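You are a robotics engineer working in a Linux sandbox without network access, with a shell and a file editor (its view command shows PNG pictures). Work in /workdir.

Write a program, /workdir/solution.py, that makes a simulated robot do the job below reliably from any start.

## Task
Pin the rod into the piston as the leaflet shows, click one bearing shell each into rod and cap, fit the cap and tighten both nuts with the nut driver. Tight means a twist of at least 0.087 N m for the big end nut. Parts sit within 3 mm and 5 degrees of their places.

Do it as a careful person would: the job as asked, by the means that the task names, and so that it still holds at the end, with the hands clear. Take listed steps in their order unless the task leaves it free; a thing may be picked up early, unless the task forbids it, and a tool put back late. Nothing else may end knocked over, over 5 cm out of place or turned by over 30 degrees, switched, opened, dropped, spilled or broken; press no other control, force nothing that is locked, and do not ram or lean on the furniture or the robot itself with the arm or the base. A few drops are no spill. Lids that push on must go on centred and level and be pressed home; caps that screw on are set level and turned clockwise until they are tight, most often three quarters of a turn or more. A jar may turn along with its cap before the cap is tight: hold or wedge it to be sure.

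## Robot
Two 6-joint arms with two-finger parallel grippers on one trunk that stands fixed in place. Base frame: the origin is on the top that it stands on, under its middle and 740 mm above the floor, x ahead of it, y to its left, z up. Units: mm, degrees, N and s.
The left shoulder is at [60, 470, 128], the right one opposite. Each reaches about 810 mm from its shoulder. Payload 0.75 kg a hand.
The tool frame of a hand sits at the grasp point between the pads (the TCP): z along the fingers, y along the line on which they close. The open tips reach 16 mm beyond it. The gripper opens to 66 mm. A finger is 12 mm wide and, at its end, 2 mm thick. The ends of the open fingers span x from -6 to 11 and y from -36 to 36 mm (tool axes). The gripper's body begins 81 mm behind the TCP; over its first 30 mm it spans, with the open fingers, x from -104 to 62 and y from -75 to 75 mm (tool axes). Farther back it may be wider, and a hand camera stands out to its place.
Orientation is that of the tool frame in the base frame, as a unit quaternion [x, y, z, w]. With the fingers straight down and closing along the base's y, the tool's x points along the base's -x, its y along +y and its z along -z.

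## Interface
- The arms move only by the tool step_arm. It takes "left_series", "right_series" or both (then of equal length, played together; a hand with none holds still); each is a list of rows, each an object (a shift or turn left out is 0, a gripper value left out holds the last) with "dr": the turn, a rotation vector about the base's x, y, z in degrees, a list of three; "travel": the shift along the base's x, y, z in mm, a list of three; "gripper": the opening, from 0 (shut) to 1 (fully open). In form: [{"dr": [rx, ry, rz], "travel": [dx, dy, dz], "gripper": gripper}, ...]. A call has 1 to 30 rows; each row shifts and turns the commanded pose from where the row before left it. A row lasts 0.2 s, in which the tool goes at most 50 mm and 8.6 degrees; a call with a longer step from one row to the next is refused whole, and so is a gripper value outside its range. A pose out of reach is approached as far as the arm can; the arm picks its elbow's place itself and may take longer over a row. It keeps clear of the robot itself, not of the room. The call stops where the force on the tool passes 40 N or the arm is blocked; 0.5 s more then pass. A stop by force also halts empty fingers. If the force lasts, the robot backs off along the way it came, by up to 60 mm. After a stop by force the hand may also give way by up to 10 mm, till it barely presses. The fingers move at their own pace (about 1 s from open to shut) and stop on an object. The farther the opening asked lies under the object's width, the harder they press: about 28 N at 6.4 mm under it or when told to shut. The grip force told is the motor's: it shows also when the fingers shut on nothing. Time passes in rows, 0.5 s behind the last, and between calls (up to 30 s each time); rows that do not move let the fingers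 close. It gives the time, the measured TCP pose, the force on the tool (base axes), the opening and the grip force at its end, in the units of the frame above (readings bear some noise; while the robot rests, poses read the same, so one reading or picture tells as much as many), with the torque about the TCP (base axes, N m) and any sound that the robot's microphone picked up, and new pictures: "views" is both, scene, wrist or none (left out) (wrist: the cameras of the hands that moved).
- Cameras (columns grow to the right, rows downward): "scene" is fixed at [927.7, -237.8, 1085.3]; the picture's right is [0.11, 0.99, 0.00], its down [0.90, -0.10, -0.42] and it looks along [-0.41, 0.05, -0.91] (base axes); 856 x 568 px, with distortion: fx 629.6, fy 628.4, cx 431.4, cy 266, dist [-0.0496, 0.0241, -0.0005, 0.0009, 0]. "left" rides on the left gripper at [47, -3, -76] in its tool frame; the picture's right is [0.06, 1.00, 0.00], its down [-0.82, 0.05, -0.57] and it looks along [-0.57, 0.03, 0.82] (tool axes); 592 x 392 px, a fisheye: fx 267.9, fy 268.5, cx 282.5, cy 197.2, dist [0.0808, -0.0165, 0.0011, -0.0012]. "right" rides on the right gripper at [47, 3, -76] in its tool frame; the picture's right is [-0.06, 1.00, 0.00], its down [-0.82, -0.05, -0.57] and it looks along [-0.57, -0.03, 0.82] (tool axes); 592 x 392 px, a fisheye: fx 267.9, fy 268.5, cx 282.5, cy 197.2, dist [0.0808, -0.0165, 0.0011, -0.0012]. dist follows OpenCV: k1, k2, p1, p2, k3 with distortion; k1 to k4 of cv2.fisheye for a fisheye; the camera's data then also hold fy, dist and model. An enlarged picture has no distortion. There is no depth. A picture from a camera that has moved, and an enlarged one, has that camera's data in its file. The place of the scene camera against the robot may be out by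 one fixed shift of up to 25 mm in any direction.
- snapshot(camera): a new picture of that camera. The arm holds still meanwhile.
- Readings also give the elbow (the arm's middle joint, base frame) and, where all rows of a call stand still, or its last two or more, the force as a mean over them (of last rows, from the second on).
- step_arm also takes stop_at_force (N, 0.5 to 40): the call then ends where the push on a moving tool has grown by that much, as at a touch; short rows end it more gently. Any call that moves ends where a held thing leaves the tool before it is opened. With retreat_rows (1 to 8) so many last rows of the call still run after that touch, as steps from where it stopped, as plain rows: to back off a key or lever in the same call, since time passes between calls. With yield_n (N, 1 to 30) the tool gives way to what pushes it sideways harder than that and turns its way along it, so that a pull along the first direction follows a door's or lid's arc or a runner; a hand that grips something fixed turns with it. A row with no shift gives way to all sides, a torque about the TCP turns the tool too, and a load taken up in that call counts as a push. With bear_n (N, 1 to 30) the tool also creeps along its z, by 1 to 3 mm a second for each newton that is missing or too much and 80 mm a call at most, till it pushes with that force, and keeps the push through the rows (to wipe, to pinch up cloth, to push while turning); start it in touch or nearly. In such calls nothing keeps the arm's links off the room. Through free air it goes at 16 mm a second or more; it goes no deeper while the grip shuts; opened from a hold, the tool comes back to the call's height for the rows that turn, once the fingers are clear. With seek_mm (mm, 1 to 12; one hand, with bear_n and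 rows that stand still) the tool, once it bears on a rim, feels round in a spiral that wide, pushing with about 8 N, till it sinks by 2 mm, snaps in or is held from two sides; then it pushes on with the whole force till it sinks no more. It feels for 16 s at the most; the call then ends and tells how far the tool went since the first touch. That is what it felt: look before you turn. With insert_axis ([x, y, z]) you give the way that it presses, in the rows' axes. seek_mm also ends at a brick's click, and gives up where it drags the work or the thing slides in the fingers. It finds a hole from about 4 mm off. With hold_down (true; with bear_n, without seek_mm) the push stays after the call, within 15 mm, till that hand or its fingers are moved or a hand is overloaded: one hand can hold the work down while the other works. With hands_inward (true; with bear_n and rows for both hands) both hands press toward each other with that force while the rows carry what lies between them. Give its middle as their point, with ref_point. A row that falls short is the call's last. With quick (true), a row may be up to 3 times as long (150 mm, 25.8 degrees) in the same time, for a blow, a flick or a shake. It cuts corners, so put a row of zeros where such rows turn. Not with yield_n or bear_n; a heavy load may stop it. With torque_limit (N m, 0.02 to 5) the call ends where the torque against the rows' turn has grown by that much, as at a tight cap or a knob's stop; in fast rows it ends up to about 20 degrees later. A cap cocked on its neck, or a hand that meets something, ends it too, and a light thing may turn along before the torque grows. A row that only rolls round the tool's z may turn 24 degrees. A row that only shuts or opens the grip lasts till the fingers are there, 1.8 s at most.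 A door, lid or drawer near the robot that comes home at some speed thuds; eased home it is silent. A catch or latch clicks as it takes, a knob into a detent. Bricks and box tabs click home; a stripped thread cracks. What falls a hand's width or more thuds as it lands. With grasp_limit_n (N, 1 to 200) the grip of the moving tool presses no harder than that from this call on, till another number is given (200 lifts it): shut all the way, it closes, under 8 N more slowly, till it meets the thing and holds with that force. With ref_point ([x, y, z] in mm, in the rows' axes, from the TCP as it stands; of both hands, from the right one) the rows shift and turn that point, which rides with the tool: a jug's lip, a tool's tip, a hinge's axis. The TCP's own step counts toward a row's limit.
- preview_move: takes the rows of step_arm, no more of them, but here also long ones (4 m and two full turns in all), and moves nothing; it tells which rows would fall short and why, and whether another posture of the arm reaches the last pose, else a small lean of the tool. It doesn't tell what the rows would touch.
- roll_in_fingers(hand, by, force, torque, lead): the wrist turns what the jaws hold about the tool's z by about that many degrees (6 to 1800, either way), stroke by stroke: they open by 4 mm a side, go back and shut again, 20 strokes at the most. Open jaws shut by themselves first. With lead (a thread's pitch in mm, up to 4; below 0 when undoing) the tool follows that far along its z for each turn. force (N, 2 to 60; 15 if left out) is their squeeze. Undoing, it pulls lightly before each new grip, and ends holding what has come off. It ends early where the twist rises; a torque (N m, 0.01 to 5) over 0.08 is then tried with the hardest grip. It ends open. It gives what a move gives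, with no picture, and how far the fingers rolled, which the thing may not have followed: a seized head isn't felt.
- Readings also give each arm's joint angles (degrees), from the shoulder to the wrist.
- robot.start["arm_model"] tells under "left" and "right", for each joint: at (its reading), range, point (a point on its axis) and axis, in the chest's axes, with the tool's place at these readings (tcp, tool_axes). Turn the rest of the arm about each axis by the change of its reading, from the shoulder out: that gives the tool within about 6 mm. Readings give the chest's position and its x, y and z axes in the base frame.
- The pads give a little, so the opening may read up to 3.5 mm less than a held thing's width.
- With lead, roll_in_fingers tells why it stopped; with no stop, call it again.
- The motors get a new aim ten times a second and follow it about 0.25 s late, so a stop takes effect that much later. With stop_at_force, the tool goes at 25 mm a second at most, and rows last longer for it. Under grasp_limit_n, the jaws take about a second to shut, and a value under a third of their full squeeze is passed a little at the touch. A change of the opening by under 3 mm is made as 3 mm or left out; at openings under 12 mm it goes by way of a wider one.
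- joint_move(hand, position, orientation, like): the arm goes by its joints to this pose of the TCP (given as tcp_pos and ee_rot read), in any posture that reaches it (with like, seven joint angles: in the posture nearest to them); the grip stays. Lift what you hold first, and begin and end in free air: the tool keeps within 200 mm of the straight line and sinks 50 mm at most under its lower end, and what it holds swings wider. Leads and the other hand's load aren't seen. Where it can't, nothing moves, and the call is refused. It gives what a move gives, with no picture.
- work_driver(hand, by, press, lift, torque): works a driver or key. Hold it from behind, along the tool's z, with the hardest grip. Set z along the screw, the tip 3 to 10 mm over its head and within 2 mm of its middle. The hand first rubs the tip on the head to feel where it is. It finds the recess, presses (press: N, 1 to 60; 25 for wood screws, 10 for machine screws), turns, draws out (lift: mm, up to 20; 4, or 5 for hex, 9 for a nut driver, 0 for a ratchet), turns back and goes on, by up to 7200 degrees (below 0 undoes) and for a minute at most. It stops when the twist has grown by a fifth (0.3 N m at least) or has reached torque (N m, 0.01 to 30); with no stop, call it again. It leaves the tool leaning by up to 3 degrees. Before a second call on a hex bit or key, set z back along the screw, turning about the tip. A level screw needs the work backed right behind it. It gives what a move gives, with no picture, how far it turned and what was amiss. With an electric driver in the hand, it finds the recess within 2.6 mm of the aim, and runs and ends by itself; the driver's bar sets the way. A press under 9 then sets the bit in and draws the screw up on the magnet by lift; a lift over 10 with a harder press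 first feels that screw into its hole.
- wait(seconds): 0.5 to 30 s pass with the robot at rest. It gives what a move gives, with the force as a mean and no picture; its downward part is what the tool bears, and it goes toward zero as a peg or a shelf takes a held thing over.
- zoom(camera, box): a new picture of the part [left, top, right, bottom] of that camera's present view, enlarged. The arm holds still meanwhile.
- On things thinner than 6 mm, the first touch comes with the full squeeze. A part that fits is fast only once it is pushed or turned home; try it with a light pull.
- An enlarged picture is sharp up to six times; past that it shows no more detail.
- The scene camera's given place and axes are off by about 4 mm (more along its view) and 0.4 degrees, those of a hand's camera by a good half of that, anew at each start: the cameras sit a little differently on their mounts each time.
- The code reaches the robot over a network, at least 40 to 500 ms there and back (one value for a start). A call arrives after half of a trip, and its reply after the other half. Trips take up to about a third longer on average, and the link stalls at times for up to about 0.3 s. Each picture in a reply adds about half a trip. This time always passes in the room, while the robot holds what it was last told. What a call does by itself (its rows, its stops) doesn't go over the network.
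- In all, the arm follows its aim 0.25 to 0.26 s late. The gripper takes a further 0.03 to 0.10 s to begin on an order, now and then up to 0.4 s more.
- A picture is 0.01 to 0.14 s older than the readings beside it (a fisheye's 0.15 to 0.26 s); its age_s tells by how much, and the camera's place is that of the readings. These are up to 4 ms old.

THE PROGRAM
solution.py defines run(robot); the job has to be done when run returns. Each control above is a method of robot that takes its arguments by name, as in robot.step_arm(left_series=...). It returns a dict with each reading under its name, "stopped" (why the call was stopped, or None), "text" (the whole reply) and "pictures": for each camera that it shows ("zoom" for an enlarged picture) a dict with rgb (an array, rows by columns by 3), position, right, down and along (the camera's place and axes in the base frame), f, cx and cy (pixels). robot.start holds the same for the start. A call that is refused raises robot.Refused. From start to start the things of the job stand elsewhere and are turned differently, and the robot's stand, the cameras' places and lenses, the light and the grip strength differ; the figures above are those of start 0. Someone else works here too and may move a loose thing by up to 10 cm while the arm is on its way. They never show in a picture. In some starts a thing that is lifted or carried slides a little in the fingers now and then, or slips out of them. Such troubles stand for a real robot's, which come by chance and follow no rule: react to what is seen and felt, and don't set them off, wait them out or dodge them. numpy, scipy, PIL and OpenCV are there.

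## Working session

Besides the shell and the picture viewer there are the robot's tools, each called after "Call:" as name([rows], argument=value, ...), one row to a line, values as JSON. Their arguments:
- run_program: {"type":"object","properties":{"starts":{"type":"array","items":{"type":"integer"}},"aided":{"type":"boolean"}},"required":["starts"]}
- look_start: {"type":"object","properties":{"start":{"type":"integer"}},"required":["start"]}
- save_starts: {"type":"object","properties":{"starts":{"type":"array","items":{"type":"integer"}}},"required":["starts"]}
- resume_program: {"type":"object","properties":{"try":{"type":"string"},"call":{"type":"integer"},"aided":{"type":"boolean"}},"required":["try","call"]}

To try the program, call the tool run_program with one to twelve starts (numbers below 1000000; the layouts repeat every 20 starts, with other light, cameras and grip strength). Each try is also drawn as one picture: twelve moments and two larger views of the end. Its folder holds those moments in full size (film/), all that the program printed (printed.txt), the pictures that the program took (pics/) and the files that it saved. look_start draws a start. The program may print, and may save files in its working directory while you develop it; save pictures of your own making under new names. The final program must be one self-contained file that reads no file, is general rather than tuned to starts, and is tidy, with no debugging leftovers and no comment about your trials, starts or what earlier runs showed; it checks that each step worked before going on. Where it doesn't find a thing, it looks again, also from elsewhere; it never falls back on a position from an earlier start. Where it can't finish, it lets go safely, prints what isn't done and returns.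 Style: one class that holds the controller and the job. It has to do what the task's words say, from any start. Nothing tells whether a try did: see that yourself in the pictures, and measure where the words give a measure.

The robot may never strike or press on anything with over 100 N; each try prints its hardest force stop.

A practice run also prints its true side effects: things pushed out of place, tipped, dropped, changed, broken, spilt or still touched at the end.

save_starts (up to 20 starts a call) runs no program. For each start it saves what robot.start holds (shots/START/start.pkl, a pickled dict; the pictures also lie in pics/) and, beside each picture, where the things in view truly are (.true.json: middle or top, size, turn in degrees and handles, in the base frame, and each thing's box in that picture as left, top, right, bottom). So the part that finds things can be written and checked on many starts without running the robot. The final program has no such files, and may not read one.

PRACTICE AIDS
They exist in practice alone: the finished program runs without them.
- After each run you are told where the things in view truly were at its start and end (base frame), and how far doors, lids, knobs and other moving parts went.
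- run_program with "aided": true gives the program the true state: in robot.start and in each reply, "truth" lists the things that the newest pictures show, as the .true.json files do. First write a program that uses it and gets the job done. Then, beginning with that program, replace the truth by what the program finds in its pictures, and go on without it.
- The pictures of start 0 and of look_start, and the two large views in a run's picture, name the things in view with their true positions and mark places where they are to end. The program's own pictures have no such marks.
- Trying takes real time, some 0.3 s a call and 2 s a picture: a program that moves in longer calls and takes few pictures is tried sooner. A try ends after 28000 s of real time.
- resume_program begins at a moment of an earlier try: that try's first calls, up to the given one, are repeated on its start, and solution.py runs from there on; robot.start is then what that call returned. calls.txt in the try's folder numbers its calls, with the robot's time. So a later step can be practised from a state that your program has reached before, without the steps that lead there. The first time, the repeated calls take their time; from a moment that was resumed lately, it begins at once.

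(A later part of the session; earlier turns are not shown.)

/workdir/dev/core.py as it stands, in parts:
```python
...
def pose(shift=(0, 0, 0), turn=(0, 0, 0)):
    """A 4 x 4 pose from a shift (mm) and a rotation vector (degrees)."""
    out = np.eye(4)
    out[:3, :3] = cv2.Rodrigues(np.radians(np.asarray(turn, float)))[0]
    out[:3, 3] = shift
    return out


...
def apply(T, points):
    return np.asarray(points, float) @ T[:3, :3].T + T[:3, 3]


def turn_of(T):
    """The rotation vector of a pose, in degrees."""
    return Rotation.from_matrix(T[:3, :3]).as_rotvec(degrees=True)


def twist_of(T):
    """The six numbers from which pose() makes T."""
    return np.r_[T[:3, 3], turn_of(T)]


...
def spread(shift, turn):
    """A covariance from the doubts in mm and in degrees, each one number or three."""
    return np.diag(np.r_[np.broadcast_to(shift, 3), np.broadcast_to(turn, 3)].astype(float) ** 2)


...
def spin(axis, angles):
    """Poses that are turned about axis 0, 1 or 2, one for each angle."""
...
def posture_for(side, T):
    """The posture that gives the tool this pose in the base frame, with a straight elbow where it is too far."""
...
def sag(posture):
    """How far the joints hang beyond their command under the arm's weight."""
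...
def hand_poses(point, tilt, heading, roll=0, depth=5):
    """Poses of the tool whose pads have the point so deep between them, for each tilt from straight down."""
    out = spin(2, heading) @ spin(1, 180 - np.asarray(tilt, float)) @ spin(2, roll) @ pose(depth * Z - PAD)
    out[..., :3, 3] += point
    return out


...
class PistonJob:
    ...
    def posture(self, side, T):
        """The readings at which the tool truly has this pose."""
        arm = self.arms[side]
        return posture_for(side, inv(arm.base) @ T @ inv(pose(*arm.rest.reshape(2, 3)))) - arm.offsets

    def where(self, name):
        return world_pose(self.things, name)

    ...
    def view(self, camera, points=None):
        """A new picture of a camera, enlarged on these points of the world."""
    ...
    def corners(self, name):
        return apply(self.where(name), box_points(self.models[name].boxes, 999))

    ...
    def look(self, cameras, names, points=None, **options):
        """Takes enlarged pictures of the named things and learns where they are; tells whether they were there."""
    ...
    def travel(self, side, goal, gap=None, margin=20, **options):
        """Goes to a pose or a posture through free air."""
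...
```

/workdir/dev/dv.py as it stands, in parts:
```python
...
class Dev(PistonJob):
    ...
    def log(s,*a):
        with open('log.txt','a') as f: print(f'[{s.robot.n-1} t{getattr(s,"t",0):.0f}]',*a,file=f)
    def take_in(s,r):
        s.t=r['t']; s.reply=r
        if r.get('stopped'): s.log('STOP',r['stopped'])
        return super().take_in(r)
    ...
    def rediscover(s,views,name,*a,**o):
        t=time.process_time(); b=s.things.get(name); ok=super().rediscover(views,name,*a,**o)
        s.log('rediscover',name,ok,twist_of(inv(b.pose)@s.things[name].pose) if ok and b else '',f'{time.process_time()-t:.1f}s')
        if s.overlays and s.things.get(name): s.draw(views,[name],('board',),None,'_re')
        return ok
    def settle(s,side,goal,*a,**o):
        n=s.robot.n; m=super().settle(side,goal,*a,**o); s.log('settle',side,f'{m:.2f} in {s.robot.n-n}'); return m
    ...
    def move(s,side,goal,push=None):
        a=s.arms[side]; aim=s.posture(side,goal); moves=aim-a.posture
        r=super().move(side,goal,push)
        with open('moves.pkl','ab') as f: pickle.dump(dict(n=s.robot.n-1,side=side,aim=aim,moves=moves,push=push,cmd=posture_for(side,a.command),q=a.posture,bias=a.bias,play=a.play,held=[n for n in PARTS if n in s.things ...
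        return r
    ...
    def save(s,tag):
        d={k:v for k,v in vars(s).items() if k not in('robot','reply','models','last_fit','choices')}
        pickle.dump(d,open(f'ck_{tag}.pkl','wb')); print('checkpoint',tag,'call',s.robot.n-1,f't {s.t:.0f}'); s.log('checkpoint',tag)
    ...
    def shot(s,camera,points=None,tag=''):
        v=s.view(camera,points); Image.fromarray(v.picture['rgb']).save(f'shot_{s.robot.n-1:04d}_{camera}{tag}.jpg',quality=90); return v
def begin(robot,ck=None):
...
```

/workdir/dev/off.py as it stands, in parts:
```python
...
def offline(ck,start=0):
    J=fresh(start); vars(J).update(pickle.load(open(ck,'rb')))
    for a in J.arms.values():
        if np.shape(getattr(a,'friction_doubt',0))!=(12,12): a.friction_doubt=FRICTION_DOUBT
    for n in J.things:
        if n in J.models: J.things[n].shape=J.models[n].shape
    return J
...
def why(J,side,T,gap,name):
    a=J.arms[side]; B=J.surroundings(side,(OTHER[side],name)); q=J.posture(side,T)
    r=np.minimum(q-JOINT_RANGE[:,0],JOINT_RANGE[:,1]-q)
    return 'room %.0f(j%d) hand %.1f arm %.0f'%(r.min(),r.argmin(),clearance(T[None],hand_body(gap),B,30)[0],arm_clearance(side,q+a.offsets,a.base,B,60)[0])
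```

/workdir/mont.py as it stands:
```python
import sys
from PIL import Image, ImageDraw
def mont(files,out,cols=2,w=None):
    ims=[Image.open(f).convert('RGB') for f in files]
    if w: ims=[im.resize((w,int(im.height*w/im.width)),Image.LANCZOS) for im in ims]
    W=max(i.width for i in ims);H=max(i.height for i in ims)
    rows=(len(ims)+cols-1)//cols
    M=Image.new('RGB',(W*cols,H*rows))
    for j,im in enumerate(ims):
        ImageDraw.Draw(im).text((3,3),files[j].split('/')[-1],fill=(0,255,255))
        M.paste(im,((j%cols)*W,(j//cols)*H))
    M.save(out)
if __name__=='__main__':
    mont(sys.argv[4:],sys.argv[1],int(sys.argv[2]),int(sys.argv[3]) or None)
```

```bash
cd /workdir && cat src/f_steps.py src/g_leaflet.py build.py dev/dv.py dev/off.py dev/x3.py dev/x4.py
```

```text
    # ------------------------------------------------------------ taking and handing on

    def grip_costs(self, side, name, grip, places, lift):
        """How awkward each grip is with the thing at each of the places, with the way to it and the lift off it."""
        own = obstacles([(np.eye(4), self.models[name].boxes)])
        poses = (np.array(places)[:, None] @ grip.poses).reshape(-1, 4, 4)
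        cost = np.tile(short_of(clearance(grip.poses, hand_body(grip.gap), own, 2), 2, 0.6), len(places))
        for T, gap, want, weight in ((poses, grip.gap, 3, 1), (backed(poses, 40), grip.gap, 7, 0.6),
                                     (pose(lift) @ poses, grip.width, 5, 0.6)):
            near = cost < 60
            cost[near] += weight * self.strain(side, T[near], round(gap), [name], want)
            cost[~near] += 20
        return cost.reshape(len(places), -1)

    def grasp(self, side, name, grip, T, force=200):
        """Comes up to a thing, looks at it and shuts the fingers on it; T is the tool's pose in the thing's frame."""
        self.travel(side, backed(self.where(name) @ T, 40), gap=grip.gap)
        if not self.look([side], [name]):
            raise Unfinished(f"the {name} is not where it was")
        self.move(side, backed(self.where(name) @ T, 16))
        self.look([side], [name])
        goal = self.where(name) @ T
        self.settle(side, goal, goal[:3, 2], 0.8)
        if abs(self.fingers(side, 0, force) - grip.width + 1.5) > 2.8:
            raise Unfinished(f"the fingers missed the {name}")
        pads = pose(PAD - grip.depth * Z)
        slip = twist_of(inv(goal @ pads) @ self.things[side].pose @ pads) * [1, 0, 1, 0.5, 1, 0]
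        held = inv(T @ pads @ pose(*slip.reshape(2, 3)) @ inv(pads))
        self.put(name, held, between_pads(held), side)
        self.reweigh(side, name)

    def reweigh(self, side, name):
        """Notes that the arm will sag differently now that it has taken or left a thing."""
        arm = self.arms[side]
        arm.friction_doubt = arm.friction_doubt + FRICTION_DOUBT

    def loosened(self, name):
        """Notes that a held thing may have shifted between the pads."""
        self.unsettle(name, between_pads(self.things[name].pose))

    def let_go(self, side, name, gap, doubt):
        """Opens the fingers and backs away from a thing."""
        if self.holder(name) == side:
            self.put(name, self.where(name), doubt)
        self.fingers(side, gap)
        self.reweigh(side, name)
        self.move(side, backed(self.things[side].pose, 35))

    def tool_for(self, name, T):
        """The pose of the tool that brings a held thing to this pose."""
        return T @ inv(self.where(name)) @ self.things[self.holder(name)].pose

    def hand_over(self, name, first, grip, costs, lean):
        """Passes a thing to the other hand, in the air; the thing leans by no more than about so many degrees."""
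        giver, dice = self.holder(name), np.random.default_rng(0)
        taker, held = OTHER[giver], inv(self.things[name].pose)
        costs = costs + clash(first, held[None], grip, grip.poses)[0]
        best = None
        for k in np.argsort(costs)[:4]:
            places = (spin(2, dice.uniform(0, 360, 1500)) @ spin(1, dice.uniform(0, lean, 1500))
                      @ spin(2, dice.uniform(0, 360, 1500)))
            places[:, :3, 3] = dice.uniform((330, -120, 260), (520, 120, 430), (1500, 3))
            places = self.arms[giver].base @ places
            ends = [(giver, places @ held), (taker, places @ grip.poses[k]), (taker, backed(places @ grip.poses[k], 40))]
            cost = sum(short_of(joint_room(self.posture(side, T)), 25, 10) for side, T in ends)
            cost += np.linalg.norm((self.posture(giver, ends[0][1]) - self.arms[giver].posture) * LEVERS, axis=1) / 700
            good = np.argsort(cost)[:40]
            cost = costs[k] + cost[good] + sum(self.strain(side, T[good], 66, [name]) for side, T in ends)
            if best is None or cost.min() < best[0]:
                best = cost.min(), k, places[good[cost.argmin()]]
        _, k, place = best
        self.travel(giver, place @ held, margin=25)
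        self.bear(giver)
        self.grasp(taker, name, grip, grip.poses[k])
        self.let_go(giver, name, first.gap, None)
        self.park(giver)
        return k

    def choose(self, name, grip, lift, places, before, relay=None):
        """The easiest way to get a thing to one of the places: the hand and grip that take it, and what placing costs.

        It is lifted by lift and comes to its place from the shift before; a relay grip passes it to the other hand.
        """
        here = [self.where(name)]
        placing = {side: self.grip_costs(side, name, grip, places, before) for side in SIDES}
        choices = []
        for side in SIDES:
            cost = self.grip_costs(side, name, grip, here, lift)[0] + placing[side].min(0)
            choices.append(Record(cost=cost.min(), side=side, grip=grip, number=cost.argmin(), placing=placing[side]))
            if relay is not None:
                taking, giving = self.grip_costs(side, name, relay, here, lift)[0], placing[OTHER[side]].min(0)
                i, j = np.argsort(taking)[:24], np.argsort(giving)[:24]
                cost = (taking[i, None] + giving[j] + clash(relay, relay.poses[i], grip, grip.poses[j])).min(1)
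                choices.append(Record(cost=cost.min() + 5, side=side, grip=relay, number=i[cost.argmin()],
                                      placing=placing[OTHER[side]]))
        self.choices = choices
        return min(choices, key=lambda choice: choice.cost)

    def fetch(self, name, grip, lift, places, before, relay=None, lean=10):
        """Gets a thing into a hand that can bring it to one of the places; returns the hand and the place's number."""
        choice = self.choose(name, grip, lift, places, before, relay)
        if choice.cost > 60:
            raise Unfinished(f"no hand can bring the {name} to its place")
        side, k = choice.side, choice.number
        self.park(OTHER[side])
        self.grasp(side, name, choice.grip, choice.grip.poses[k])
        for share in (0.4, 0.6):
            self.move(side, pose(share * np.array(lift)) @ self.things[side].pose, None if share > 0.5 else 0 * Z)
        self.look([side], [name])
        if choice.grip is relay:
            side = OTHER[side]
            k = self.hand_over(name, relay, grip, choice.placing.min(0), lean)
            self.look([side], [name])
        return side, choice.placing[:, k].argmin()

    def bring(self, name, T, way, points, tolerance=0.5):
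        """Settles a held thing at a pose, so that these points of it lie true across the way."""
        return self.settle(self.holder(name), self.tool_for(name, T), way, tolerance, apply(self.things[name].pose, points))

    def advance(self, name, T, way, force=0):
        """Moves a held thing straight on to a pose; returns how far it stayed behind along the way."""
        self.move(self.holder(name), self.tool_for(name, T), force * way)
        return (T - self.where(name))[:3, 3] @ way

    # ------------------------------------------------------------ the steps of the leaflet

    def set_rod(self):
        """Stands the rod in the piston, its small end between the bosses."""
        shank = grips(21.5, 30, [(0, 0, z) for z in (-56, -63, -70)], range(45, 86, 5), (0, 180))
        ring = grips(20, 32, [(0, 0, -33)], range(0, 61, 5), (90, -90), depth=4)
        seat = self.where("piston") @ pose((PIN_HEIGHT + ROD_LENGTH) * Z)
        side, seat = self.fetch("rod", shank, [seat, seat @ spin(2, 180)], 42 * Z, ring)
        self.travel(side, self.tool_for("rod", pose(44 * Z) @ seat))
        return side, seat
"""python build.py [final | SCRIPT]: concatenates src into dev/core.py; solution.py is the final file or a dev stub"""
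import sys,glob
src=''.join(open(f).read() for f in sorted(glob.glob('/workdir/src/*.py')))
open('/workdir/dev/core.py','w').write(src)
if len(sys.argv)>1:
    open('/workdir/solution.py','w').write(src if sys.argv[1]=='final' else "import sys; sys.path.insert(0,'/workdir/dev')\n"+open(f'/workdir/dev/{sys.argv[1]}.py').read())
"""dev wrapper: logging, checkpoints, overlays"""
import pickle, time, os, glob
from tools import *
from rec import Rec
import core
np.set_printoptions(precision=2,suppress=True,linewidth=200)
def describe(T):
    z=T[:3,2]; return 'tilt %.0f head %.0f'%(np.degrees(np.arccos(-z[2])),np.degrees(np.arctan2(z[1],z[0])))+' x '+str(T[:3,0])+' at '+str(T[:3,3].round(0))
class Dev(PistonJob):
    overlays=True
    def log(s,*a):
        with open('log.txt','a') as f: print(f'[{s.robot.n-1} t{getattr(s,"t",0):.0f}]',*a,file=f)
    def take_in(s,r):
        s.t=r['t']; s.reply=r
        if r.get('stopped'): s.log('STOP',r['stopped'])
        return super().take_in(r)
    def match(s,*a,**o):
        s.last_fit=super().match(*a,**o); return s.last_fit
    def draw(s,views,names,marks,f=None,tag=''):
        th={n:Record(**vars(t)) for n,t in s.things.items()}
        if f:
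            for n in f.poses: th[n].pose=f.poses[n]
        for v in views:
            order=[*names,*marks]; order+=[n for n in th if th[n].shape is not None and n not in order]
            B=[(th[n].shape if n in (*names,*marks) else blind(th[n].shape),world_pose(th,n)) for n in order]
            im=np.concatenate([v.picture['rgb'],overlay(v.picture,world_pose(th,v.carrier),B,1,6)],1)
            Image.fromarray(im).save(f'look_{s.robot.n-1:04d}_{v.carrier.split()[0]}{tag}.jpg',quality=88)
    def recognise(s,views,names,marks=('board',),**o):
        t=time.process_time(); ok=super().recognise(views,names,marks,**o); f=s.last_fit
        s.log('look',' '.join(v.carrier.split()[0] for v in views),'ok' if not ok and f.share>0.6 else 'FAIL',' '.join(f'{n}:{a:.2f}/{b}' for n,(a,b) in f.match.items()),f'{time.process_time()-t:.1f}s')
        for k,n in enumerate(f.poses):
            if n!='scene camera' and np.abs(f.twists[6*k:6*k+6]).max()>0.6: s.log('     ',n,f.twists[6*k:6*k+6])
        if s.overlays: s.draw(views,names,marks,f)
        return ok
    def rediscover(s,views,name,*a,**o):
        t=time.process_time(); b=s.things.get(name); ok=super().rediscover(views,name,*a,**o)
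        s.log('rediscover',name,ok,twist_of(inv(b.pose)@s.things[name].pose) if ok and b else '',f'{time.process_time()-t:.1f}s')
        if s.overlays and s.things.get(name): s.draw(views,[name],('board',),None,'_re')
        return ok
    def settle(s,side,goal,*a,**o):
        n=s.robot.n; m=super().settle(side,goal,*a,**o); s.log('settle',side,f'{m:.2f} in {s.robot.n-n}'); return m
    def fingers(s,side,gap,*a,**o):
        g=super().fingers(side,gap,*a,**o); s.log('fingers',side,gap,'->',g,'force',s.reply[side+'_gripper_force']); return g
    def move(s,side,goal,push=None):
        a=s.arms[side]; aim=s.posture(side,goal); moves=aim-a.posture
        r=super().move(side,goal,push)
        with open('moves.pkl','ab') as f: pickle.dump(dict(n=s.robot.n-1,side=side,aim=aim,moves=moves,push=push,cmd=posture_for(side,a.command),q=a.posture,bias=a.bias,play=a.play,held=[n for n in PARTS if n in s.things and s.holder(n)==side]),f)
        return r
    def choose(s,name,*a,**o):
        t=time.process_time(); c=super().choose(name,*a,**o)
        s.log('choose',name,[(x.side[0],round(float(x.cost),1)) for x in s.choices],describe(s.where(name)@c.grip.poses[c.number]),f'{time.process_time()-t:.1f}s'); return c
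    def save(s,tag):
        d={k:v for k,v in vars(s).items() if k not in('robot','reply','models','last_fit','choices')}
        pickle.dump(d,open(f'ck_{tag}.pkl','wb')); print('checkpoint',tag,'call',s.robot.n-1,f't {s.t:.0f}'); s.log('checkpoint',tag)
    def off(s,side,goal): return twist_of(inv(goal)@s.things[side].pose)
    def shot(s,camera,points=None,tag=''):
        v=s.view(camera,points); Image.fromarray(v.picture['rgb']).save(f'shot_{s.robot.n-1:04d}_{camera}{tag}.jpg',quality=90); return v
def begin(robot,ck=None):
    robot=Rec(robot); J=Dev(robot)
    if ck:
        d=pickle.load(open(ck,'rb')); vars(J).update(d)
        robot.n=int([l for l in open(os.path.dirname(ck)+'/log.txt') if 'checkpoint '+os.path.basename(ck)[3:-4] in l][0][1:].split()[0])+1
        for a in J.arms.values():
            if np.shape(getattr(a,'friction_doubt',0))!=(12,12): a.friction_doubt=FRICTION_DOUBT; a.bias=a.bias*0; a.play=a.play*0
        for n in J.things:
            if n in J.models: J.things[n].shape=J.models[n].shape
    return J
"""offline job from a checkpoint or a saved start"""
from dv import *
class Fake:
    n=0
    class Refused(Exception): pass
    def __init__(s,start): s.start=start
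    def snapshot(s,camera): return s.start
def fresh(start):
    os.chdir('/tmp'); J=Dev(Fake(pickle.load(open(f'/workdir/shots/{start}/start.pkl','rb')))); J.log=lambda *a:print(*a); return J
def offline(ck,start=0):
    J=fresh(start); vars(J).update(pickle.load(open(ck,'rb')))
    for a in J.arms.values():
        if np.shape(getattr(a,'friction_doubt',0))!=(12,12): a.friction_doubt=FRICTION_DOUBT
    for n in J.things:
        if n in J.models: J.things[n].shape=J.models[n].shape
    return J
def layout(k):
    """surveyed and parked"""
    f=f'/workdir/dev/cache/lay{k}.pkl'
    if not os.path.exists(f):
        J=fresh(k); J.survey(); os.makedirs('/workdir/dev/cache',exist_ok=True)
        pickle.dump((J.things['leaflet'].pose,J.things['scene camera'].pose,J.arms['left'].base),open(f,'wb'))
    J=fresh(k); L,C,B=pickle.load(open(f,'rb'))
    J.things['leaflet']=Record(pose=L,parent=None,shape=J.models['leaflet'].shape); J.put('scene camera',C,spread(1,0.1))
    B=inv(BOARD[k])
    for side in SIDES: J.arms[side].base=B; J.note_posture(side,PARKING[side].copy())
    return J
def why(J,side,T,gap,name):
    a=J.arms[side]; B=J.surroundings(side,(OTHER[side],name)); q=J.posture(side,T)
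    r=np.minimum(q-JOINT_RANGE[:,0],JOINT_RANGE[:,1]-q)
    return 'room %.0f(j%d) hand %.1f arm %.0f'%(r.min(),r.argmin(),clearance(T[None],hand_body(gap),B,30)[0],arm_clearance(side,q+a.offsets,a.base,B,60)[0])
from dv import *
def run(robot):
    J=begin(robot); J.survey()
    for side in SIDES: J.find_mount(side,robot.start['pictures'][side])
    for side in SIDES: J.park(side)
    for side in SIDES:
        J.calibrate(side); a=J.arms[side]; J.log(side,'offsets',a.offsets,'base',twist_of(inv(a.base)),'cam',J.things[side+' camera'].pose[:3,3])
        J.park(side)
    J.save('cal')
    try:
        side,seat=J.set_rod(); J.look([side,'scene'],['rod','piston']); J.save('hover')
    finally: J.log([(round(c[0],1),c[1],c[2].width,c[3]) for c in J.choices])
from dv import *
def run(robot):
    J=begin(robot,'/workdir/runs/022_start0/ck_mouth.pkl'); k=J.k; side='left'; a=J.arms[side]
    rolls=spin(2,180)@spin(0,np.arange(0,360,5))
    seat=lambda: J.where('piston')@pose(PIN_HEIGHT*Z)
    def at(x,y=0,z=0):
        Ts=seat()@pose((x,y,z))@rolls
        return Ts[np.argmax((Ts[:,:3,:3]*J.where('pin')[:3,:3]).sum((1,2)))]
    def rep(t):
        d=inv(seat())@J.where('pin'); J.log(t,'front',apply(d,-28*X),'back',apply(d,28*X),'lead',(posture_for(side,a.command)-a.posture+sag(a.posture)))
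    mouth=box_points(np.array([(-70,-25,-16,16,34,62)]),99)
    def see(cams=(side,'scene'),pts=None):
        J.unsettle('piston',spread((0.5,0.5,0.05),(0.1,0.1,1))); J.unsettle('rod',spread(0.5,0.4)); J.loosened('pin')
        J.look(cams,['pin','piston'],pts); rep('look'); J.log('piston',twist_of(J.where('piston')))
    pts=np.array([-28*X])
    J.move(side,pose(-8*X)@J.things[side].pose); see()
    J.move(side,J.tool_for('pin',at(-88,0,-3))); see(); v=J.shot(side,box_points(np.array([(-29,-29,-16,16,34,62)]),99)); J.draw([v],['pin','piston'],['board'],None,'_mouth')
    J.move(side,J.tool_for('pin',at(-63,2))); see(); see((side,),mouth)
    J.bring('pin',at(-58.5,2.2),X,pts,0.7); rep('58.5'); see((side,),mouth); J.save('near')
    for y in (2.2,1.6,1.0,0.5,0,-0.5):
        short=J.advance('pin',at(-55.5,y),X,1); rep(y); see((side,),mouth)
        if short<0.5: break
    f=1
    for x in (-53,-50,-45,-40):
        for n in range(3):
            short=J.advance('pin',at(x),X,f); rep((x,f))
            if short<2: break
            f+=1.5
        else: break
    see((side,),mouth); J.save('in')
```

```bash
cd /workdir && cat dev/dial.py dev/dial3.py; ls start0 start0/pics; ls runs/018_start0 | head -30
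```

```text
from off import *
def sdf(p):
    x,y,z=np.abs(p[...,0]),np.abs(p[...,1]),p[...,2]; r=np.hypot(x,y)
    boss=np.max([10.9-x,x-29,z-62,(y-15.8+0.088*(z-55)),((y-15.8)*7+(z-55)*7.8)/10.48],0)
    web=np.max([20-x,x-23,y-24.5,z-56],0); skirt=np.max([31.8-r,r-36,x-23,z-67],0)
    return np.min([boss,web,skirt],0)
H=np.r_[16.1:-14:-1.0]; S=np.array(FINGER_SECTIONS)[::-1]
pts=np.concatenate([box_points([np.array([np.interp(h,S[:,0],S[:,1]),np.interp(h,S[:,0],S[:,2]),-np.interp(h,S[:,0],S[:,4]),np.interp(h,S[:,0],S[:,4]),h,h])],1.0) for h in H])
pts=np.unique(pts.round(2),axis=0)
edge=np.array([np.isclose(p[0],np.interp(p[2],S[:,0],S[:,1]),atol=.02) or np.isclose(p[0],np.interp(p[2],S[:,0],S[:,2]),atol=.02) or np.isclose(abs(p[1]),np.interp(p[2],S[:,0],S[:,4]),atol=.02) or p[2]>16 for p in pts]); pts=pts[edge]
def tool(th,r,z,h,tilt=47):
    T=hand_poses((0,0,0),tilt,h,180,0)
    if T[2,0]<0: T=hand_poses((0,0,0),tilt,h,0,0)
    low=apply(T,np.array([-1.6,0,16.1])); T[:3,3]+=np.array([r*np.cos(np.radians(th)),r*np.sin(np.radians(th)),z])-low; return T
def depth(T,psi):
    w=apply(T,pts); w=w[w[:,2]<68]; return sdf(apply(spin(2,-psi),w)).min()
def stroke(psi,th0,th1,r,z,h0,h1,off=(0,0,0),tilt=47):
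    start=None; worst=9
    for s in np.linspace(0,1,int((th1-th0)/2.5)+1):
        T=pose(off)@tool(th0+s*(th1-th0),r,z,h0+s*(h1-h0),tilt); d=depth(T,psi)
        if start is None: start=d
        elif d<0:
            D=[(depth(T,psi+k),k) for k in range(9)]; ok=[k for e,k in D if e>=0]
            psi+=ok[0] if ok else max(D)[1]; worst=min(worst,0 if ok else max(D)[0])
    return psi,start,worst
if __name__=='__main__':
    J=layout(15); B=obstacles([(np.eye(4),J.models['board'].boxes)])
    print('post clearance: rows heading, cols angle',list(range(115,246,10)))
    for h in (-20,-10,0,10,20,30,40,50): print(h,clearance(np.array([tool(th,29,57.5,h) for th in range(115,246,10)]),hand_body(0),B,9).round(0))
    offs=[(0,0,0),(1.2,0,0),(-1.2,0,0),(0,0,1.3),(0,0,-1.3)]
    for r,z in ((27,58),(29,57.5),(30.5,55)):
      for th1,h1 in ((225,30),(235,30),(235,40)):
        print('boss',r,z,th1,h1,[tuple(np.round(stroke(0,143,th1,r,z,0,h1,o),1).tolist()) for o in offs])
from dial import *
import sys
J=layout(15); B=obstacles([(np.eye(4),J.models['board'].boxes)])
offs=np.array([(0,0,0),(1,1,1),(1,-1,-1),(-1,1,-1),(-1,-1,1),(1,1,-1),(-1,-1,-1),(1,-1,1),(-1,1,1)])*1.1
def sim(psi,Ts,off):
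    start=None; worst=0
    for T in Ts:
        w=apply(T,pts)+off; w=w[w[:,2]<68]
        if not len(w): continue
        f=lambda a: sdf(apply(spin(2,-a),w)).min(); d=f(psi)
        if start is None: start=d
        elif d<0:
            D=[]
            for k in range(1,10):
                D.append((f(psi+k),k))
                if D[-1][0]>=0: break
            psi+=max(D)[1]; worst=min(worst,max(D)[0])
    return psi,start,worst
def path(th0,th1,r0,r1,r2,z,h0,h1,tilt=46):
    s=np.linspace(0,1,int((th1-th0)/3.5)+1); return np.array([tool(th0+u*(th1-th0),np.interp(u,(0,.3,.7,1),(r0,r1,r1,r2)),z,h0+u*(h1-h0),tilt) for u in s])
def score(kind,p,verbose=False):
    if kind=='boss': Ts=path(p[0],p[1],p[2],p[3],p[4],p[5],0,p[6]); psi=0
    else: Ts=path(p[0],222,p[1],p[2],p[3],p[4],p[5],0); psi=PSI
    post=clearance(Ts,hand_body(0),B,9).min(); R=np.array([sim(psi,Ts,o) for o in offs])
    if verbose: print(kind,p.round(1),'post %.1f'%post,'psi',R[:,0],'start %.1f jam %.1f'%(R[:,1].min(),R[:,2].min()))
    gain=R[:,0].min() if kind=='boss' else min(R[:,0].min(),165)+10*min(R[:,1].min(),post-0.5,2)
    return gain-25*max(0.3-post,0)-25*max(-R[:,1].min(),0)-25*max(-R[:,2].min()-0.4,0)
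def opt(kind,p,sig,lo,hi,n=220):
    d=np.random.default_rng(0); p=np.array(p,float); b=score(kind,p)
    for i in range(n):
        q=np.clip(p+d.normal(size=len(p))*sig*(d.random(len(p))<0.5)*(1.2-i/n),lo,hi); s=score(kind,q)
        if s>=b: p,b=q,s
    score(kind,p,True)
for hmax in (0,8,16): opt('boss',[135,232,32,32,33,55,hmax],np.array([3,3,1,1,1.5,2,4]),[0,0,0,0,0,45,0],[999]*6+[hmax])
for PSI in (80,85,90): print(PSI); opt('skirt',[122+PSI-82,37,32,32,61,0],np.array([2,1.5,1,1,1,3]),[0,0,0,0,45,-5],[999]*5+[10])
start0:
pics

start0/pics:
000_left.json
000_left.png
000_right.json
000_right.png
000_scene.json
000_scene.png
calls.pkl
calls.txt
ck_cal.pkl
ck_hover.pkl
film
film.png
log.txt
look_0005_left.jpg
look_0007_left.jpg
look_0009_left.jpg
look_0011_left.jpg
look_0014_right.jpg
look_0016_right.jpg
look_0018_right.jpg
look_0020_right.jpg
look_0023_right.jpg
look_0025_right.jpg
look_0030_right.jpg
look_0034_left.jpg
look_0036_left.jpg
look_0044_left.jpg
look_0047_left.jpg
look_0047_scene.jpg
moves.pkl
pics
printed.txt
solution.py
```

View /workdir/start0/pics/000_scene.png

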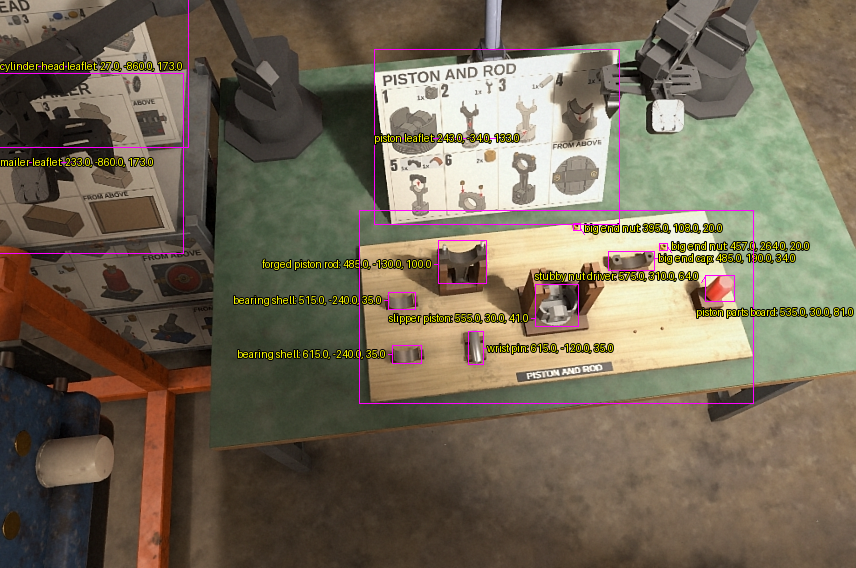

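```bash
cd /workdir && ls pics | tail -50; ls runs/030_start0 runs/029_start0; cat dev/rec.py dev/tools.py; cat shots/0/pics/000_scene.true.json | head -80
```

```text
all0.png
all1.png
m.png
m2.png
runs/029_start0:
calls.pkl
calls.txt
ck_in.pkl
ck_near.pkl
film
film.png
log.txt
look_0125_left.jpg
look_0125_scene.jpg
look_0126_left.jpg
look_0126_left_re.jpg
look_0126_scene.jpg
look_0130_left.jpg
look_0130_right.jpg
look_0131_left.jpg
look_0131_left_re.jpg
look_0131_right.jpg
look_0134_left.jpg
look_0134_right.jpg
look_0135_left.jpg
look_0135_left_re.jpg
look_0135_right.jpg
look_0143_left.jpg
look_0143_right.jpg
look_0144_left.jpg
look_0144_left_re.jpg
look_0144_right.jpg
look_0147_left.jpg
look_0147_right.jpg
look_0148_left.jpg
look_0148_left_re.jpg
look_0148_right.jpg
look_0154_left.jpg
look_0154_right.jpg
moves.pkl
pics
printed.txt
solution.py

runs/030_start0:
calls.pkl
calls.txt
ck_in.pkl
ck_near.pkl
film
film.png
log.txt
look_0125_left.jpg
look_0125_scene.jpg
look_0126_left.jpg
look_0126_left_re.jpg
look_0126_scene.jpg
look_0129_left.jpg
look_0129_scene.jpg
look_0130_left_mouth.jpg
look_0133_left.jpg
look_0133_scene.jpg
look_0135_left.jpg
look_0144_left.jpg
look_0146_left.jpg
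look_0148_left.jpg
look_0150_left.jpg
look_0152_left.jpg
look_0154_left.jpg
look_0156_left.jpg
look_0160_left.jpg
moves.pkl
pics
printed.txt
shot_0130_left.jpg
solution.py
import pickle, time
class Rec:
    """dev only: records calls and replies"""
    def __init__(s, robot):
        s.r=robot; s.start=robot.start; s.Refused=robot.Refused; s.f=open('calls.pkl','wb'); s.n=0
        s.put('start',{},robot.start,0)
    def put(s,name,kw,r,dt):
        q=dict(r); q['pictures']={c:{k:v for k,v in p.items() if k!='rgb'} for c,p in r.get('pictures',{}).items()}
        pickle.dump((s.n,name,kw,q,dt),s.f); s.f.flush(); s.n+=1
    def __getattr__(s,name):
        def f(**kw):
            t=time.time()
            r=getattr(s.r,name)(**kw); s.put(name,kw,r,time.time()-t); return r
        return f
def load(d):
    out=[]
    with open(d+'/calls.pkl','rb') as f:
        while True:
            try: out.append(pickle.load(f))
            except EOFError: return out
import json, glob, pickle, numpy as np, cv2
from PIL import Image
from core import *
def loadpic(path):
    p=json.load(open(path.replace('.png','.json')))
    p={k:(np.array(v) if isinstance(v,list) else v) for k,v in p.items()}
    p['rgb']=np.array(Image.open(path).convert('RGB')); p['name']=path
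    return p
def overlay(pic,cam,bodies,scale=1,spacing=3,colors=None):
    im=pic['rgb'].copy()
    if scale!=1: im=cv2.resize(im,None,fx=scale,fy=scale,interpolation=cv2.INTER_CUBIC)
    vis=visible_edges(pic,cam,bodies,spacing)
    cols=[(0,255,0),(0,255,255),(255,0,255),(60,60,255),(255,255,0),(255,0,0)]
    for k,((s,T),ix) in enumerate(zip(bodies,vis)):
        if not len(ix): continue
        px=project(pic,apply(inv(cam)@T,s.points[ix]))
        for u in (px+0.5)*scale-0.5:
            cv2.circle(im,(int(round(u[0]*16)),int(round(u[1]*16))),12,cols[k%6] if colors is None else colors[k],-1,cv2.LINE_AA,4)
    return im
def tile(ims,out,cols=2,w=None):
    if w: ims=[cv2.resize(i,(w,int(i.shape[0]*w/i.shape[1])),interpolation=cv2.INTER_AREA) for i in ims]
    W=max(i.shape[1] for i in ims);H=max(i.shape[0] for i in ims);rows=(len(ims)+cols-1)//cols
    M=np.zeros((H*rows,W*cols,3),np.uint8)
    for j,i in enumerate(ims): M[(j//cols)*H:(j//cols)*H+i.shape[0],(j%cols)*W:(j%cols)*W+i.shape[1]]=i
    Image.fromarray(M).save(out)
BOARD={s:pose((555,30,0)) for s in range(20)}
BOARD.update({5:pose((505,-20,0)),15:pose((505,-20,0)),9:pose((555,-20,0)),10:pose((555,-70,0)),11:pose((505,-70,0)),16:pose((371.2,-10.9,0),(0,0,45))})
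from rec import load
def toolpose(r,h):
    T=np.eye(4); T[:3,:3]=Rotation.from_quat(r[h+'_ee_rot']).as_matrix(); T[:3,3]=r[h+'_tcp_pos']; return T
def runpics(d):
    """[(picture, call name, kwargs, last reply with readings)] in order"""
    files=sorted(glob.glob(d+'/pics/*.png')); out=[]; last=None; used={}
    for n,name,kw,r,dt in load(d):
        if 'left_tcp_pos' in r: last=r
        for c in r['pictures']:
            fs=[f for f in files if f.endswith('_'+c+'.png')]; i=used.get(c,0); used[c]=i+1
            p=loadpic(fs[i]); p['cam']=kw.get('camera',c); p['call']=n; out.append((p,name,kw,last))
    return out
{"time_s": 0.0, "things": [{"name": "forged piston rod", "centre": [485.0, -130.0, 100.0], "size": [78.0, 20.0, 166.0], "yaw": 90.0, "tilt": 0, "foot_top_z": [16.0, 183.0], "box": [438, 240, 486, 283]}, {"name": "wrist pin", "centre": [615.0, -120.0, 35.0], "size": [18.0, 18.0, 56.0], "yaw": 90.0, "tilt": 90, "foot_top_z": [26.0, 44.0], "box": [468, 331, 483, 364]}, {"name": "big end cap", "centre": [485.0, 190.0, 34.0], "size": [78.0, 20.0, 29.0], "yaw": 90.0, "tilt": 0, "foot_top_z": [19.0, 48.0], "box": [608, 251, 654, 270]}, {"name": "bearing shell", "centre": [615.0, -240.0, 35.0], "size": [47.0, 21.0, 23.0], "yaw": 90.0, "tilt": 0, "foot_top_z": [23.0, 47.0], "box": [392, 345, 421, 363]}, {"name": "bearing shell", "centre": [515.0, -240.0, 35.0], "size": [47.0, 21.0, 23.0], "yaw": 90.0, "tilt": 0, "foot_top_z": [23.0, 47.0], "box": [388, 292, 415, 309]}, {"name": "big end nut", "centre": [395.0, 108.0, 20.0], "size": [10.0, 12.0, 9.0], "yaw": 117.0, "tilt": 0, "foot_top_z": [15.0, 24.0], "box": [573, 223, 580, 230]}, {"name": "big end nut", "centre": [457.0, 264.0, 20.0], "size": [10.0, 12.0, 9.0], "yaw": -54.0, "tilt": 0, "foot_top_z": [15.0, 24.0],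 "box": [659, 243, 667, 250]}, {"name": "mailer leaflet", "centre": [233.0, -860.0, 173.0], "size": [420.0, 193.0, 265.0], "yaw": 90.0, "tilt": 0, "foot_top_z": [40.0, 305.0], "box": [-27, 73, 183, 253]}, {"name": "piston leaflet", "centre": [243.0, -34.0, 133.0], "size": [420.0, 193.0, 265.0], "yaw": 90.0, "tilt": 0, "foot_top_z": [0.0, 265.0], "box": [374, 49, 619, 224]}, {"name": "stubby nut driver", "centre": [575.0, 310.0, 64.0], "size": [28.0, 32.0, 98.0], "yaw": 90.0, "tilt": 0, "foot_top_z": [15.0, 113.0], "box": [705, 275, 734, 301]}, {"name": "piston parts board", "centre": [535.0, 30.0, 81.0], "size": [680.0, 300.0, 161.0], "yaw": 90.0, "tilt": 0, "foot_top_z": [0.0, 161.0], "box": [359, 210, 753, 403]}, {"name": "slipper piston", "centre": [555.0, 30.0, 41.0], "size": [72.0, 71.0, 52.0], "yaw": 90.0, "tilt": 0, "foot_top_z": [15.0, 67.0], "box": [535, 284, 578, 326]}, {"name": "cylinder head leaflet", "centre": [27.0, -860.0, 173.0], "size": [420.0, 193.0, 265.0], "yaw": 90.0, "tilt": 0, "foot_top_z": [40.0, 305.0], "box": [-27, -16, 188, 147]}]}
```

```bash
cd /workdir && cat > dev/x6.py <<'E'
from dv import *
def tip(th,r,z,h,tilt=46):
    T=hand_poses((0,0,0),tilt,h,0,0)
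    if T[2,0]<0: T=hand_poses((0,0,0),tilt,h,180,0)
    T[:3,3]+=np.array([r*np.cos(np.radians(th)),r*np.sin(np.radians(th)),z])-apply(T,np.array([-1.6,0,16.1])); return T
def run(robot):
    J=begin(robot,'/workdir/runs/018_start0/ck_cal.pkl'); side='left'; a=J.arms[side]; S=-1
    def path(th0,th1,r0,r1,r2,z,h0,h1,n=9):
        return [tip(S*(th0+u*(th1-th0)),np.interp(u,(0,.3,.7,1),(r0,r1,r1,r2)),z,S*(h0+u*(h1-h0))) for u in np.linspace(0,1,n)]
    def yaw(): return turn_of(J.where('piston'))[2]
    def rep(t):
        p=apply(J.things[side].pose,np.array([-1.6,0,16.1])); J.log(t,'tip th %.0f r %.1f z %.1f'%((S*np.degrees(np.arctan2(p[1],p[0])))%360,np.hypot(*p[:2]),p[2]),'lead',(posture_for(side,a.command)-a.posture+sag(a.posture)),a.force)
    def find(guess):
        J.take_in(J.robot.wait(seconds=0.5))
        pts=J.corners('piston'); views=[J.view(side,pts),J.view('scene',pts)]
        ok=J.rediscover(views,'piston',[spin(2,S*(guess+d)) for d in (0,-12,12,-24,24)],lambda T:spread((0.7,0.7,0.1),(0.1,0.1,6)))
        J.log('piston',ok,twist_of(J.where('piston')))
    for P,guess in ((path(142,235,31,30,32.5,56,0,8),80),(path(126.5,222,41,35,28.5,62.5,2,0),175)):
        J.travel(side,pose(28*Z)@P[0],gap=0); J.look([side,'scene'],['piston'])
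        J.move(side,pose(12*Z)@P[0]); J.look([side],['piston']); J.settle(side,P[0],-Z,0.8); rep('start'); J.shot(side,J.corners('piston'))
        for T in P[1:]:
            J.move(side,T,0*Z); rep('step')
        J.shot(side,J.corners('piston')); J.move(side,P[-2],0*Z); rep('back')
        J.move(side,pose(28*Z)@J.things[side].pose); find(guess); J.save('dial%d'%guess)
E
python build.py x6
```

```text
(no output)
```

Call:
resume_program(try="018_start0", call=21)

```text
start 0: the program crashed; ended at 48 s after 0 calls; force stops 0; side effects: none; picture: runs/031_start0/film.png
truly, at the start (base frame, mm): forged piston rod middle [485.0, -130.0, 100.0], turned 90.0 degrees; wrist pin middle [615.0, -120.0, 35.0], turned 90.0 degrees; big end cap middle [485.0, 190.0, 34.0], turned 90.0 degrees; bearing shell middle [615.0, -240.0, 35.0], turned 90.0 degrees; bearing shell middle [515.0, -240.0, 35.0], turned 90.0 degrees; big end nut middle [395.0, 108.0, 20.0], turned 117.0 degrees; big end nut middle [457.0, 264.0, 20.0], turned -54.0 degrees; mailer leaflet middle [233.0, -860.0, 173.0], turned 90.0 degrees; piston leaflet middle [243.0, -34.0, 133.0], turned 90.0 degrees; stubby nut driver middle [575.0, 310.0, 64.0], turned 90.0 degrees; piston parts board middle [535.0, 30.0, 81.0], turned 90.0 degrees; slipper piston middle [555.0, 30.0, 41.0], turned 90.0 degrees; cylinder head leaflet middle [27.0, -860.0, 173.0], turned 90.0 degrees
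truly, at the end (base frame, mm): forged piston rod middle [485.0, -130.0, 100.0], turned 90.0 degrees; wrist pin middle [615.0, -120.0, 35.0], turned 90.0 degrees; big end cap middle [485.0, 190.0, 34.0], turned 90.0 degrees; bearing shell middle [615.0, -240.0, 35.0], turned 90.0 degrees; bearing shell middle [515.0, -240.0, 35.0], turned 90.0 degrees; big end nut middle [395.0, 108.0, 20.0], turned 117.0 degrees; big end nut middle [457.0, 264.0, 20.0], turned -54.0 degrees; stubby nut driver middle [575.0, 310.0, 64.0], turned 90.0 degrees; piston leaflet middle [243.0, -34.0, 133.0], turned 90.0 degrees
Traceback (most recent call last):
  File "solution.py", line 20, in run
    J.travel(side,pose(28*Z)@P[0],gap=0); J.look([side,'scene'],['piston'])
    ~~~~~~~~^^^^^^^^^^^^^^^^^^^^^^^^^^^^
  File "/workdir/dev/core.py", line 1260, in travel
    raise Unfinished(f"there is no free way for the {side} arm")
core.Unfinished: there is no free way for the left arm
```

```bash
cd /workdir/dev && cat > s1.py <<'E'
from off import *
from x6 import tip
J=offline('/workdir/runs/018_start0/ck_cal.pkl'); side='left'; S=-1
for tilt in (46,50,55):
  for th,r,z,h in ((142,31,56,0),(190,30,56,4),(235,32.5,56,8),(126.5,41,62.5,2),(222,28.5,62.5,0)):
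    T=tip(S*th,r,z,S*h,tilt); print(tilt,th,why(J,side,T,0,'piston'),'|',why(J,side,pose(28*Z)@T,0,'piston'),'|',why(J,side,pose(28*Z)@T,66,'x'),J.posture(side,T))
E
python s1.py
```

```text
46 142 room 14(j1) hand 12.8 arm 17 | room 16(j1) hand 12.8 arm 22 | room 16(j1) hand -3.9 arm 22 [-56.52  49.85  53.38  48.31  55.78  99.25]
46 190 room 22(j1) hand 18.6 arm 33 | room 24(j1) hand 23.2 arm 39 | room 24(j1) hand 0.3 arm 39 [-54.83  42.34  67.64  50.84  47.17  97.77]
46 235 room 25(j1) hand 1.7 arm 51 | room 27(j1) hand 1.7 arm 58 | room 27(j1) hand 2.4 arm 58 [-51.63  38.65  74.54  51.37  40.04 100.72]
46 126.5 room 12(j1) hand 2.6 arm 12 | room 13(j2) hand 2.6 arm 17 | room 13(j2) hand 10.1 arm 17 [-56.99  51.52  48.91  46.66  56.72 102.87]
46 222 room 22(j1) hand 10.6 arm 39 | room 24(j1) hand 10.6 arm 45 | room 24(j1) hand -3.9 arm 45 [-53.93  42.33  66.35  50.66  50.22  96.47]
50 142 room 15(j1) hand 14.1 arm 12 | room 17(j1) hand 14.1 arm 18 | room 17(j1) hand -3.9 arm 18 [-57.4   49.13  56.95  54.69  53.7   93.29]
50 190 room 22(j1) hand 16.2 arm 26 | room 24(j1) hand 26.1 arm 33 | room 24(j1) hand 0.7 arm 33 [-55.69  41.91  70.74  58.31  45.47  90.59]
50 235 room 26(j1) hand 3.0 arm 42 | room 28(j1) hand 3.0 arm 51 | room 28(j1) hand 2.4 arm 51 [-52.42  38.21  77.68  60.25  38.15  92.  ]
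50 126.5 room 13(j1) hand 3.1 arm 9 | room 15(j1) hand 3.1 arm 14 | room 15(j1) hand 10.1 arm 14 [-57.84  50.5   53.03  53.02  54.13  96.88]
50 222 room 22(j1) hand 11.9 arm 32 | room 24(j1) hand 11.9 arm 38 | room 24(j1) hand -3.9 arm 38 [-54.82  41.91  69.39  57.64  48.63  89.83]
55 142 room 15(j1) hand 4.6 arm 4 | room 17(j1) hand 15.4 arm 11 | room 17(j1) hand -3.2 arm 11 [-58.41  48.77  60.64  62.97  52.2   85.56]
55 190 room 22(j1) hand 7.1 arm 18 | room 25(j1) hand 20.9 arm 25 | room 25(j1) hand 1.6 arm 25 [-56.69  41.81  74.04  68.01  44.55  81.22]
55 235 room 25(j4) hand 0.4 arm 31 | room 27(j4) hand 4.3 arm 39 | room 27(j4) hand 2.5 arm 39 [-53.36  38.11  81.07  72.    37.25  80.4 ]
55 126.5 room 14(j1) hand 3.9 arm 4 | room 16(j1) hand 3.9 arm 10 | room 16(j1) hand 10.1 arm 10 [-58.82  49.86  57.21  61.38  52.09  89.03]
55 222 room 22(j1) hand 7.8 arm 24 | room 24(j1) hand 13.3 arm 30 | room 24(j1) hand -3.9 arm 30 [-55.87  41.83  72.63  66.64  47.74  81.25]
```

```bash
cd /workdir && sed -i "s/^    for P,guess in/    J.fingers(side,0)\n    for P,guess in/" dev/x6.py && python build.py x6
```

```text
(no output)
```

Call:
resume_program(try="018_start0", call=21)

```text
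start 0: the program ran to its end; ended at 104 s after 44 calls; force stops 0; side effects: none; picture: runs/032_start0/film.png
truly, at the start (base frame, mm): forged piston rod middle [485.0, -130.0, 100.0], turned 90.0 degrees; wrist pin middle [615.0, -120.0, 35.0], turned 90.0 degrees; big end cap middle [485.0, 190.0, 34.0], turned 90.0 degrees; bearing shell middle [615.0, -240.0, 35.0], turned 90.0 degrees; bearing shell middle [515.0, -240.0, 35.0], turned 90.0 degrees; big end nut middle [395.0, 108.0, 20.0], turned 117.0 degrees; big end nut middle [457.0, 264.0, 20.0], turned -54.0 degrees; mailer leaflet middle [233.0, -860.0, 173.0], turned 90.0 degrees; piston leaflet middle [243.0, -34.0, 133.0], turned 90.0 degrees; stubby nut driver middle [575.0, 310.0, 64.0], turned 90.0 degrees; piston parts board middle [535.0, 30.0, 81.0], turned 90.0 degrees; slipper piston middle [555.0, 30.0, 41.0], turned 90.0 degrees; cylinder head leaflet middle [27.0, -860.0, 173.0], turned 90.0 degrees
truly, at the end (base frame, mm): forged piston rod middle [485.0, -130.0, 100.0], turned 90.0 degrees; wrist pin middle [615.0, -120.0, 35.0], turned 90.0 degrees; big end cap middle [485.0, 190.0, 34.0], turned 90.0 degrees; bearing shell middle [615.0, -240.0, 35.0], turned 90.0 degrees; bearing shell middle [515.0, -240.0, 35.0], turned 90.0 degrees; big end nut middle [457.0, 264.0, 20.0], turned -54.0 degrees; slipper piston middle [555.0, 30.0, 41.0], turned 83.0 degrees; piston parts board middle [535.0, 30.0, 81.0], turned 90.0 degrees; stubby nut driver middle [575.0, 310.0, 64.0], turned 90.0 degrees; piston leaflet middle [243.0, -34.0, 133.0], turned 90.0 degrees
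checkpoint dial80 call 44 t 78
checkpoint dial175 call 65 t 102
```

```bash
cd /workdir && cat runs/032_start0/log.txt; ls runs/032_start0
```

```text
[22 t50] fingers left 0 -> 0.0 force 21.5
[26 t58] look left scene ok board:0.91/1196 piston:0.86/840 0.2s
[26 t58]       left [ 0.69 -0.69  1.73  0.09 -0.09  0.17]
[28 t61] look left ok board:0.91/105 piston:0.78/380 0.0s
[29 t63] settle left 0.60 in 1
[29 t63] start tip th 143 r 30.6 z 56.0 lead [ 0.2   1.08  0.07 -0.17 -0.02  0.13] [-1.  -0.2  4.4]
[31 t65] step tip th 151 r 32.4 z 55.1 lead [ 0.41 -1.25  0.8  -0.12 -0.39 -0.21] [ 10.3 -15.   -3.4]
[32 t66] step tip th 160 r 34.5 z 56.4 lead [ 0.6  -1.08  0.85  0.37 -0.41 -0.18] [  7.8 -14.9  -1.8]
[33 t67] step tip th 168 r 35.6 z 57.5 lead [ 0.84 -0.89  0.62  0.1  -0.26 -0.13] [  7.8 -14.1  -2. ]
[34 t68] step tip th 178 r 34.3 z 57.4 lead [ 0.76 -0.84  0.62  0.35 -0.27 -0.01] [  7.  -12.9  -2. ]
[35 t70] step tip th 186 r 34.5 z 57.6 lead [ 1.03 -0.85  0.62  0.11 -0.37  0.08] [  7.1 -13.1  -3.2]
[36 t71] step tip th 192 r 34.2 z 58.1 lead [ 1.2  -0.72  0.43 -0.05 -0.09  0.21] [  6.3 -12.   -1.9]
[37 t72] step tip th 197 r 34.1 z 58.8 lead [ 1.47 -0.59  0.33 -0.19  0.13  0.44] [  3.4 -12.   -1.4]
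[38 t73] step tip th 200 r 33.3 z 59.1 lead [ 1.97 -0.69  0.6  -0.34 -0.25  0.52] [  3.6 -12.   -1.3]
[40 t75] back tip th 225 r 30.7 z 57.8 lead [ 0.07  0.86 -0.08  0.14 -0.03 -0.59] [-6.8  7.6  1.5]
[44 t78] rediscover piston False  0.8s
[44 t78] piston False [-0.05  0.01 -0.02  0.04  0.02 -0.04]
[44 t78] checkpoint dial80
[47 t82] look left scene FAIL board:0.89/1203 piston:0.38/373 0.9s
[47 t82]       left [ 0.06  0.1   0.68 -0.12 -0.07 -0.14]
[47 t82] look left scene ok board:0.90/1208 piston:0.84/850 0.2s
[47 t82]       piston [-0.03  0.63  0.03 -0.01 -0.06 -6.62]
[47 t82]       left [-0.03 -0.01  0.7  -0.12 -0.07 -0.01]
[49 t86] look left ok board:0.90/138 piston:0.77/396 0.1s
[50 t88] settle left 0.79 in 1
[50 t88] start tip th 127 r 41.6 z 62.7 lead [ 0.23  1.02  0.25  0.12 -0.19 -0.36] [ 0.3 -2.1  3.4]
[52 t90] step tip th 138 r 39.6 z 62.4 lead [ 0.3  -1.27  0.99  0.2  -0.7  -0.38] [  9.4 -15.7  -2.4]
[53 t91] step tip th 150 r 36.6 z 61.3 lead [ 0.24 -1.1   0.39 -0.06 -0.14 -0.13] [  9.  -14.8  -2.4]
[54 t92] step tip th 163 r 34.7 z 61.8 lead [ 0.14 -0.91  0.13 -0.18  0.   -0.05] [ 10.  -15.   -3.1]
[55 t93] step tip th 174 r 35.0 z 61.8 lead [ 0.16 -1.19  0.89  0.47 -0.61 -0.52] [  9.1 -15.1  -2.8]
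[56 t94] step tip th 186 r 34.9 z 61.3 lead [ 0.13 -1.14  0.68  0.4  -0.35 -0.38] [  8.7 -13.3  -1.9]
[57 t96] step tip th 199 r 34.0 z 61.9 lead [ 0.05 -0.84  0.23  0.31 -0.02 -0.42] [  9.2 -13.2  -2.2]
[58 t97] step tip th 211 r 31.7 z 62.4 lead [ 0.18 -0.82  0.26  0.02 -0.35  0.18] [ 3.1 -5.2 -4. ]
[59 t98] step tip th 224 r 28.6 z 63.4 lead [ 0.1   0.97 -0.49 -0.27 -0.2   0.24] [-7.6  9.   1.2]
[61 t100] back tip th 210 r 31.3 z 61.1 lead [-0.19 -0.92  0.25  0.08  0.32 -0.23] [  9.8 -11.6  -4.3]
[65 t102] rediscover piston True [ -0.16  -0.23  -0.06  -0.02   0.06 179.77] 0.8s
[65 t102] piston True [ -0.3    0.45  -0.02  -0.03  -0.02 173.11]
[65 t102] checkpoint dial175
calls.pkl
calls.txt
ck_dial175.pkl
ck_dial80.pkl
film
film.png
log.txt
look_0026_left.jpg
look_0026_scene.jpg
look_0028_left.jpg
look_0044_left_re.jpg
look_0044_scene_re.jpg
look_0047_left.jpg
look_0047_scene.jpg
look_0049_left.jpg
look_0065_left_re.jpg
look_0065_scene_re.jpg
moves.pkl
pics
printed.txt
shot_0030_left.jpg
shot_0039_left.jpg
shot_0051_left.jpg
shot_0060_left.jpg
solution.py
```

```bash
cd /workdir && rm -f pics/m.png && python mont.py pics/m.png 2 700 runs/032_start0/shot_0030_left.jpg runs/032_start0/shot_0039_left.jpg runs/032_start0/shot_0051_left.jpg runs/032_start0/shot_0060_left.jpg; cat runs/032_start0/printed.txt | head
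```

```text
checkpoint dial80 call 44 t 78
checkpoint dial175 call 65 t 102
```

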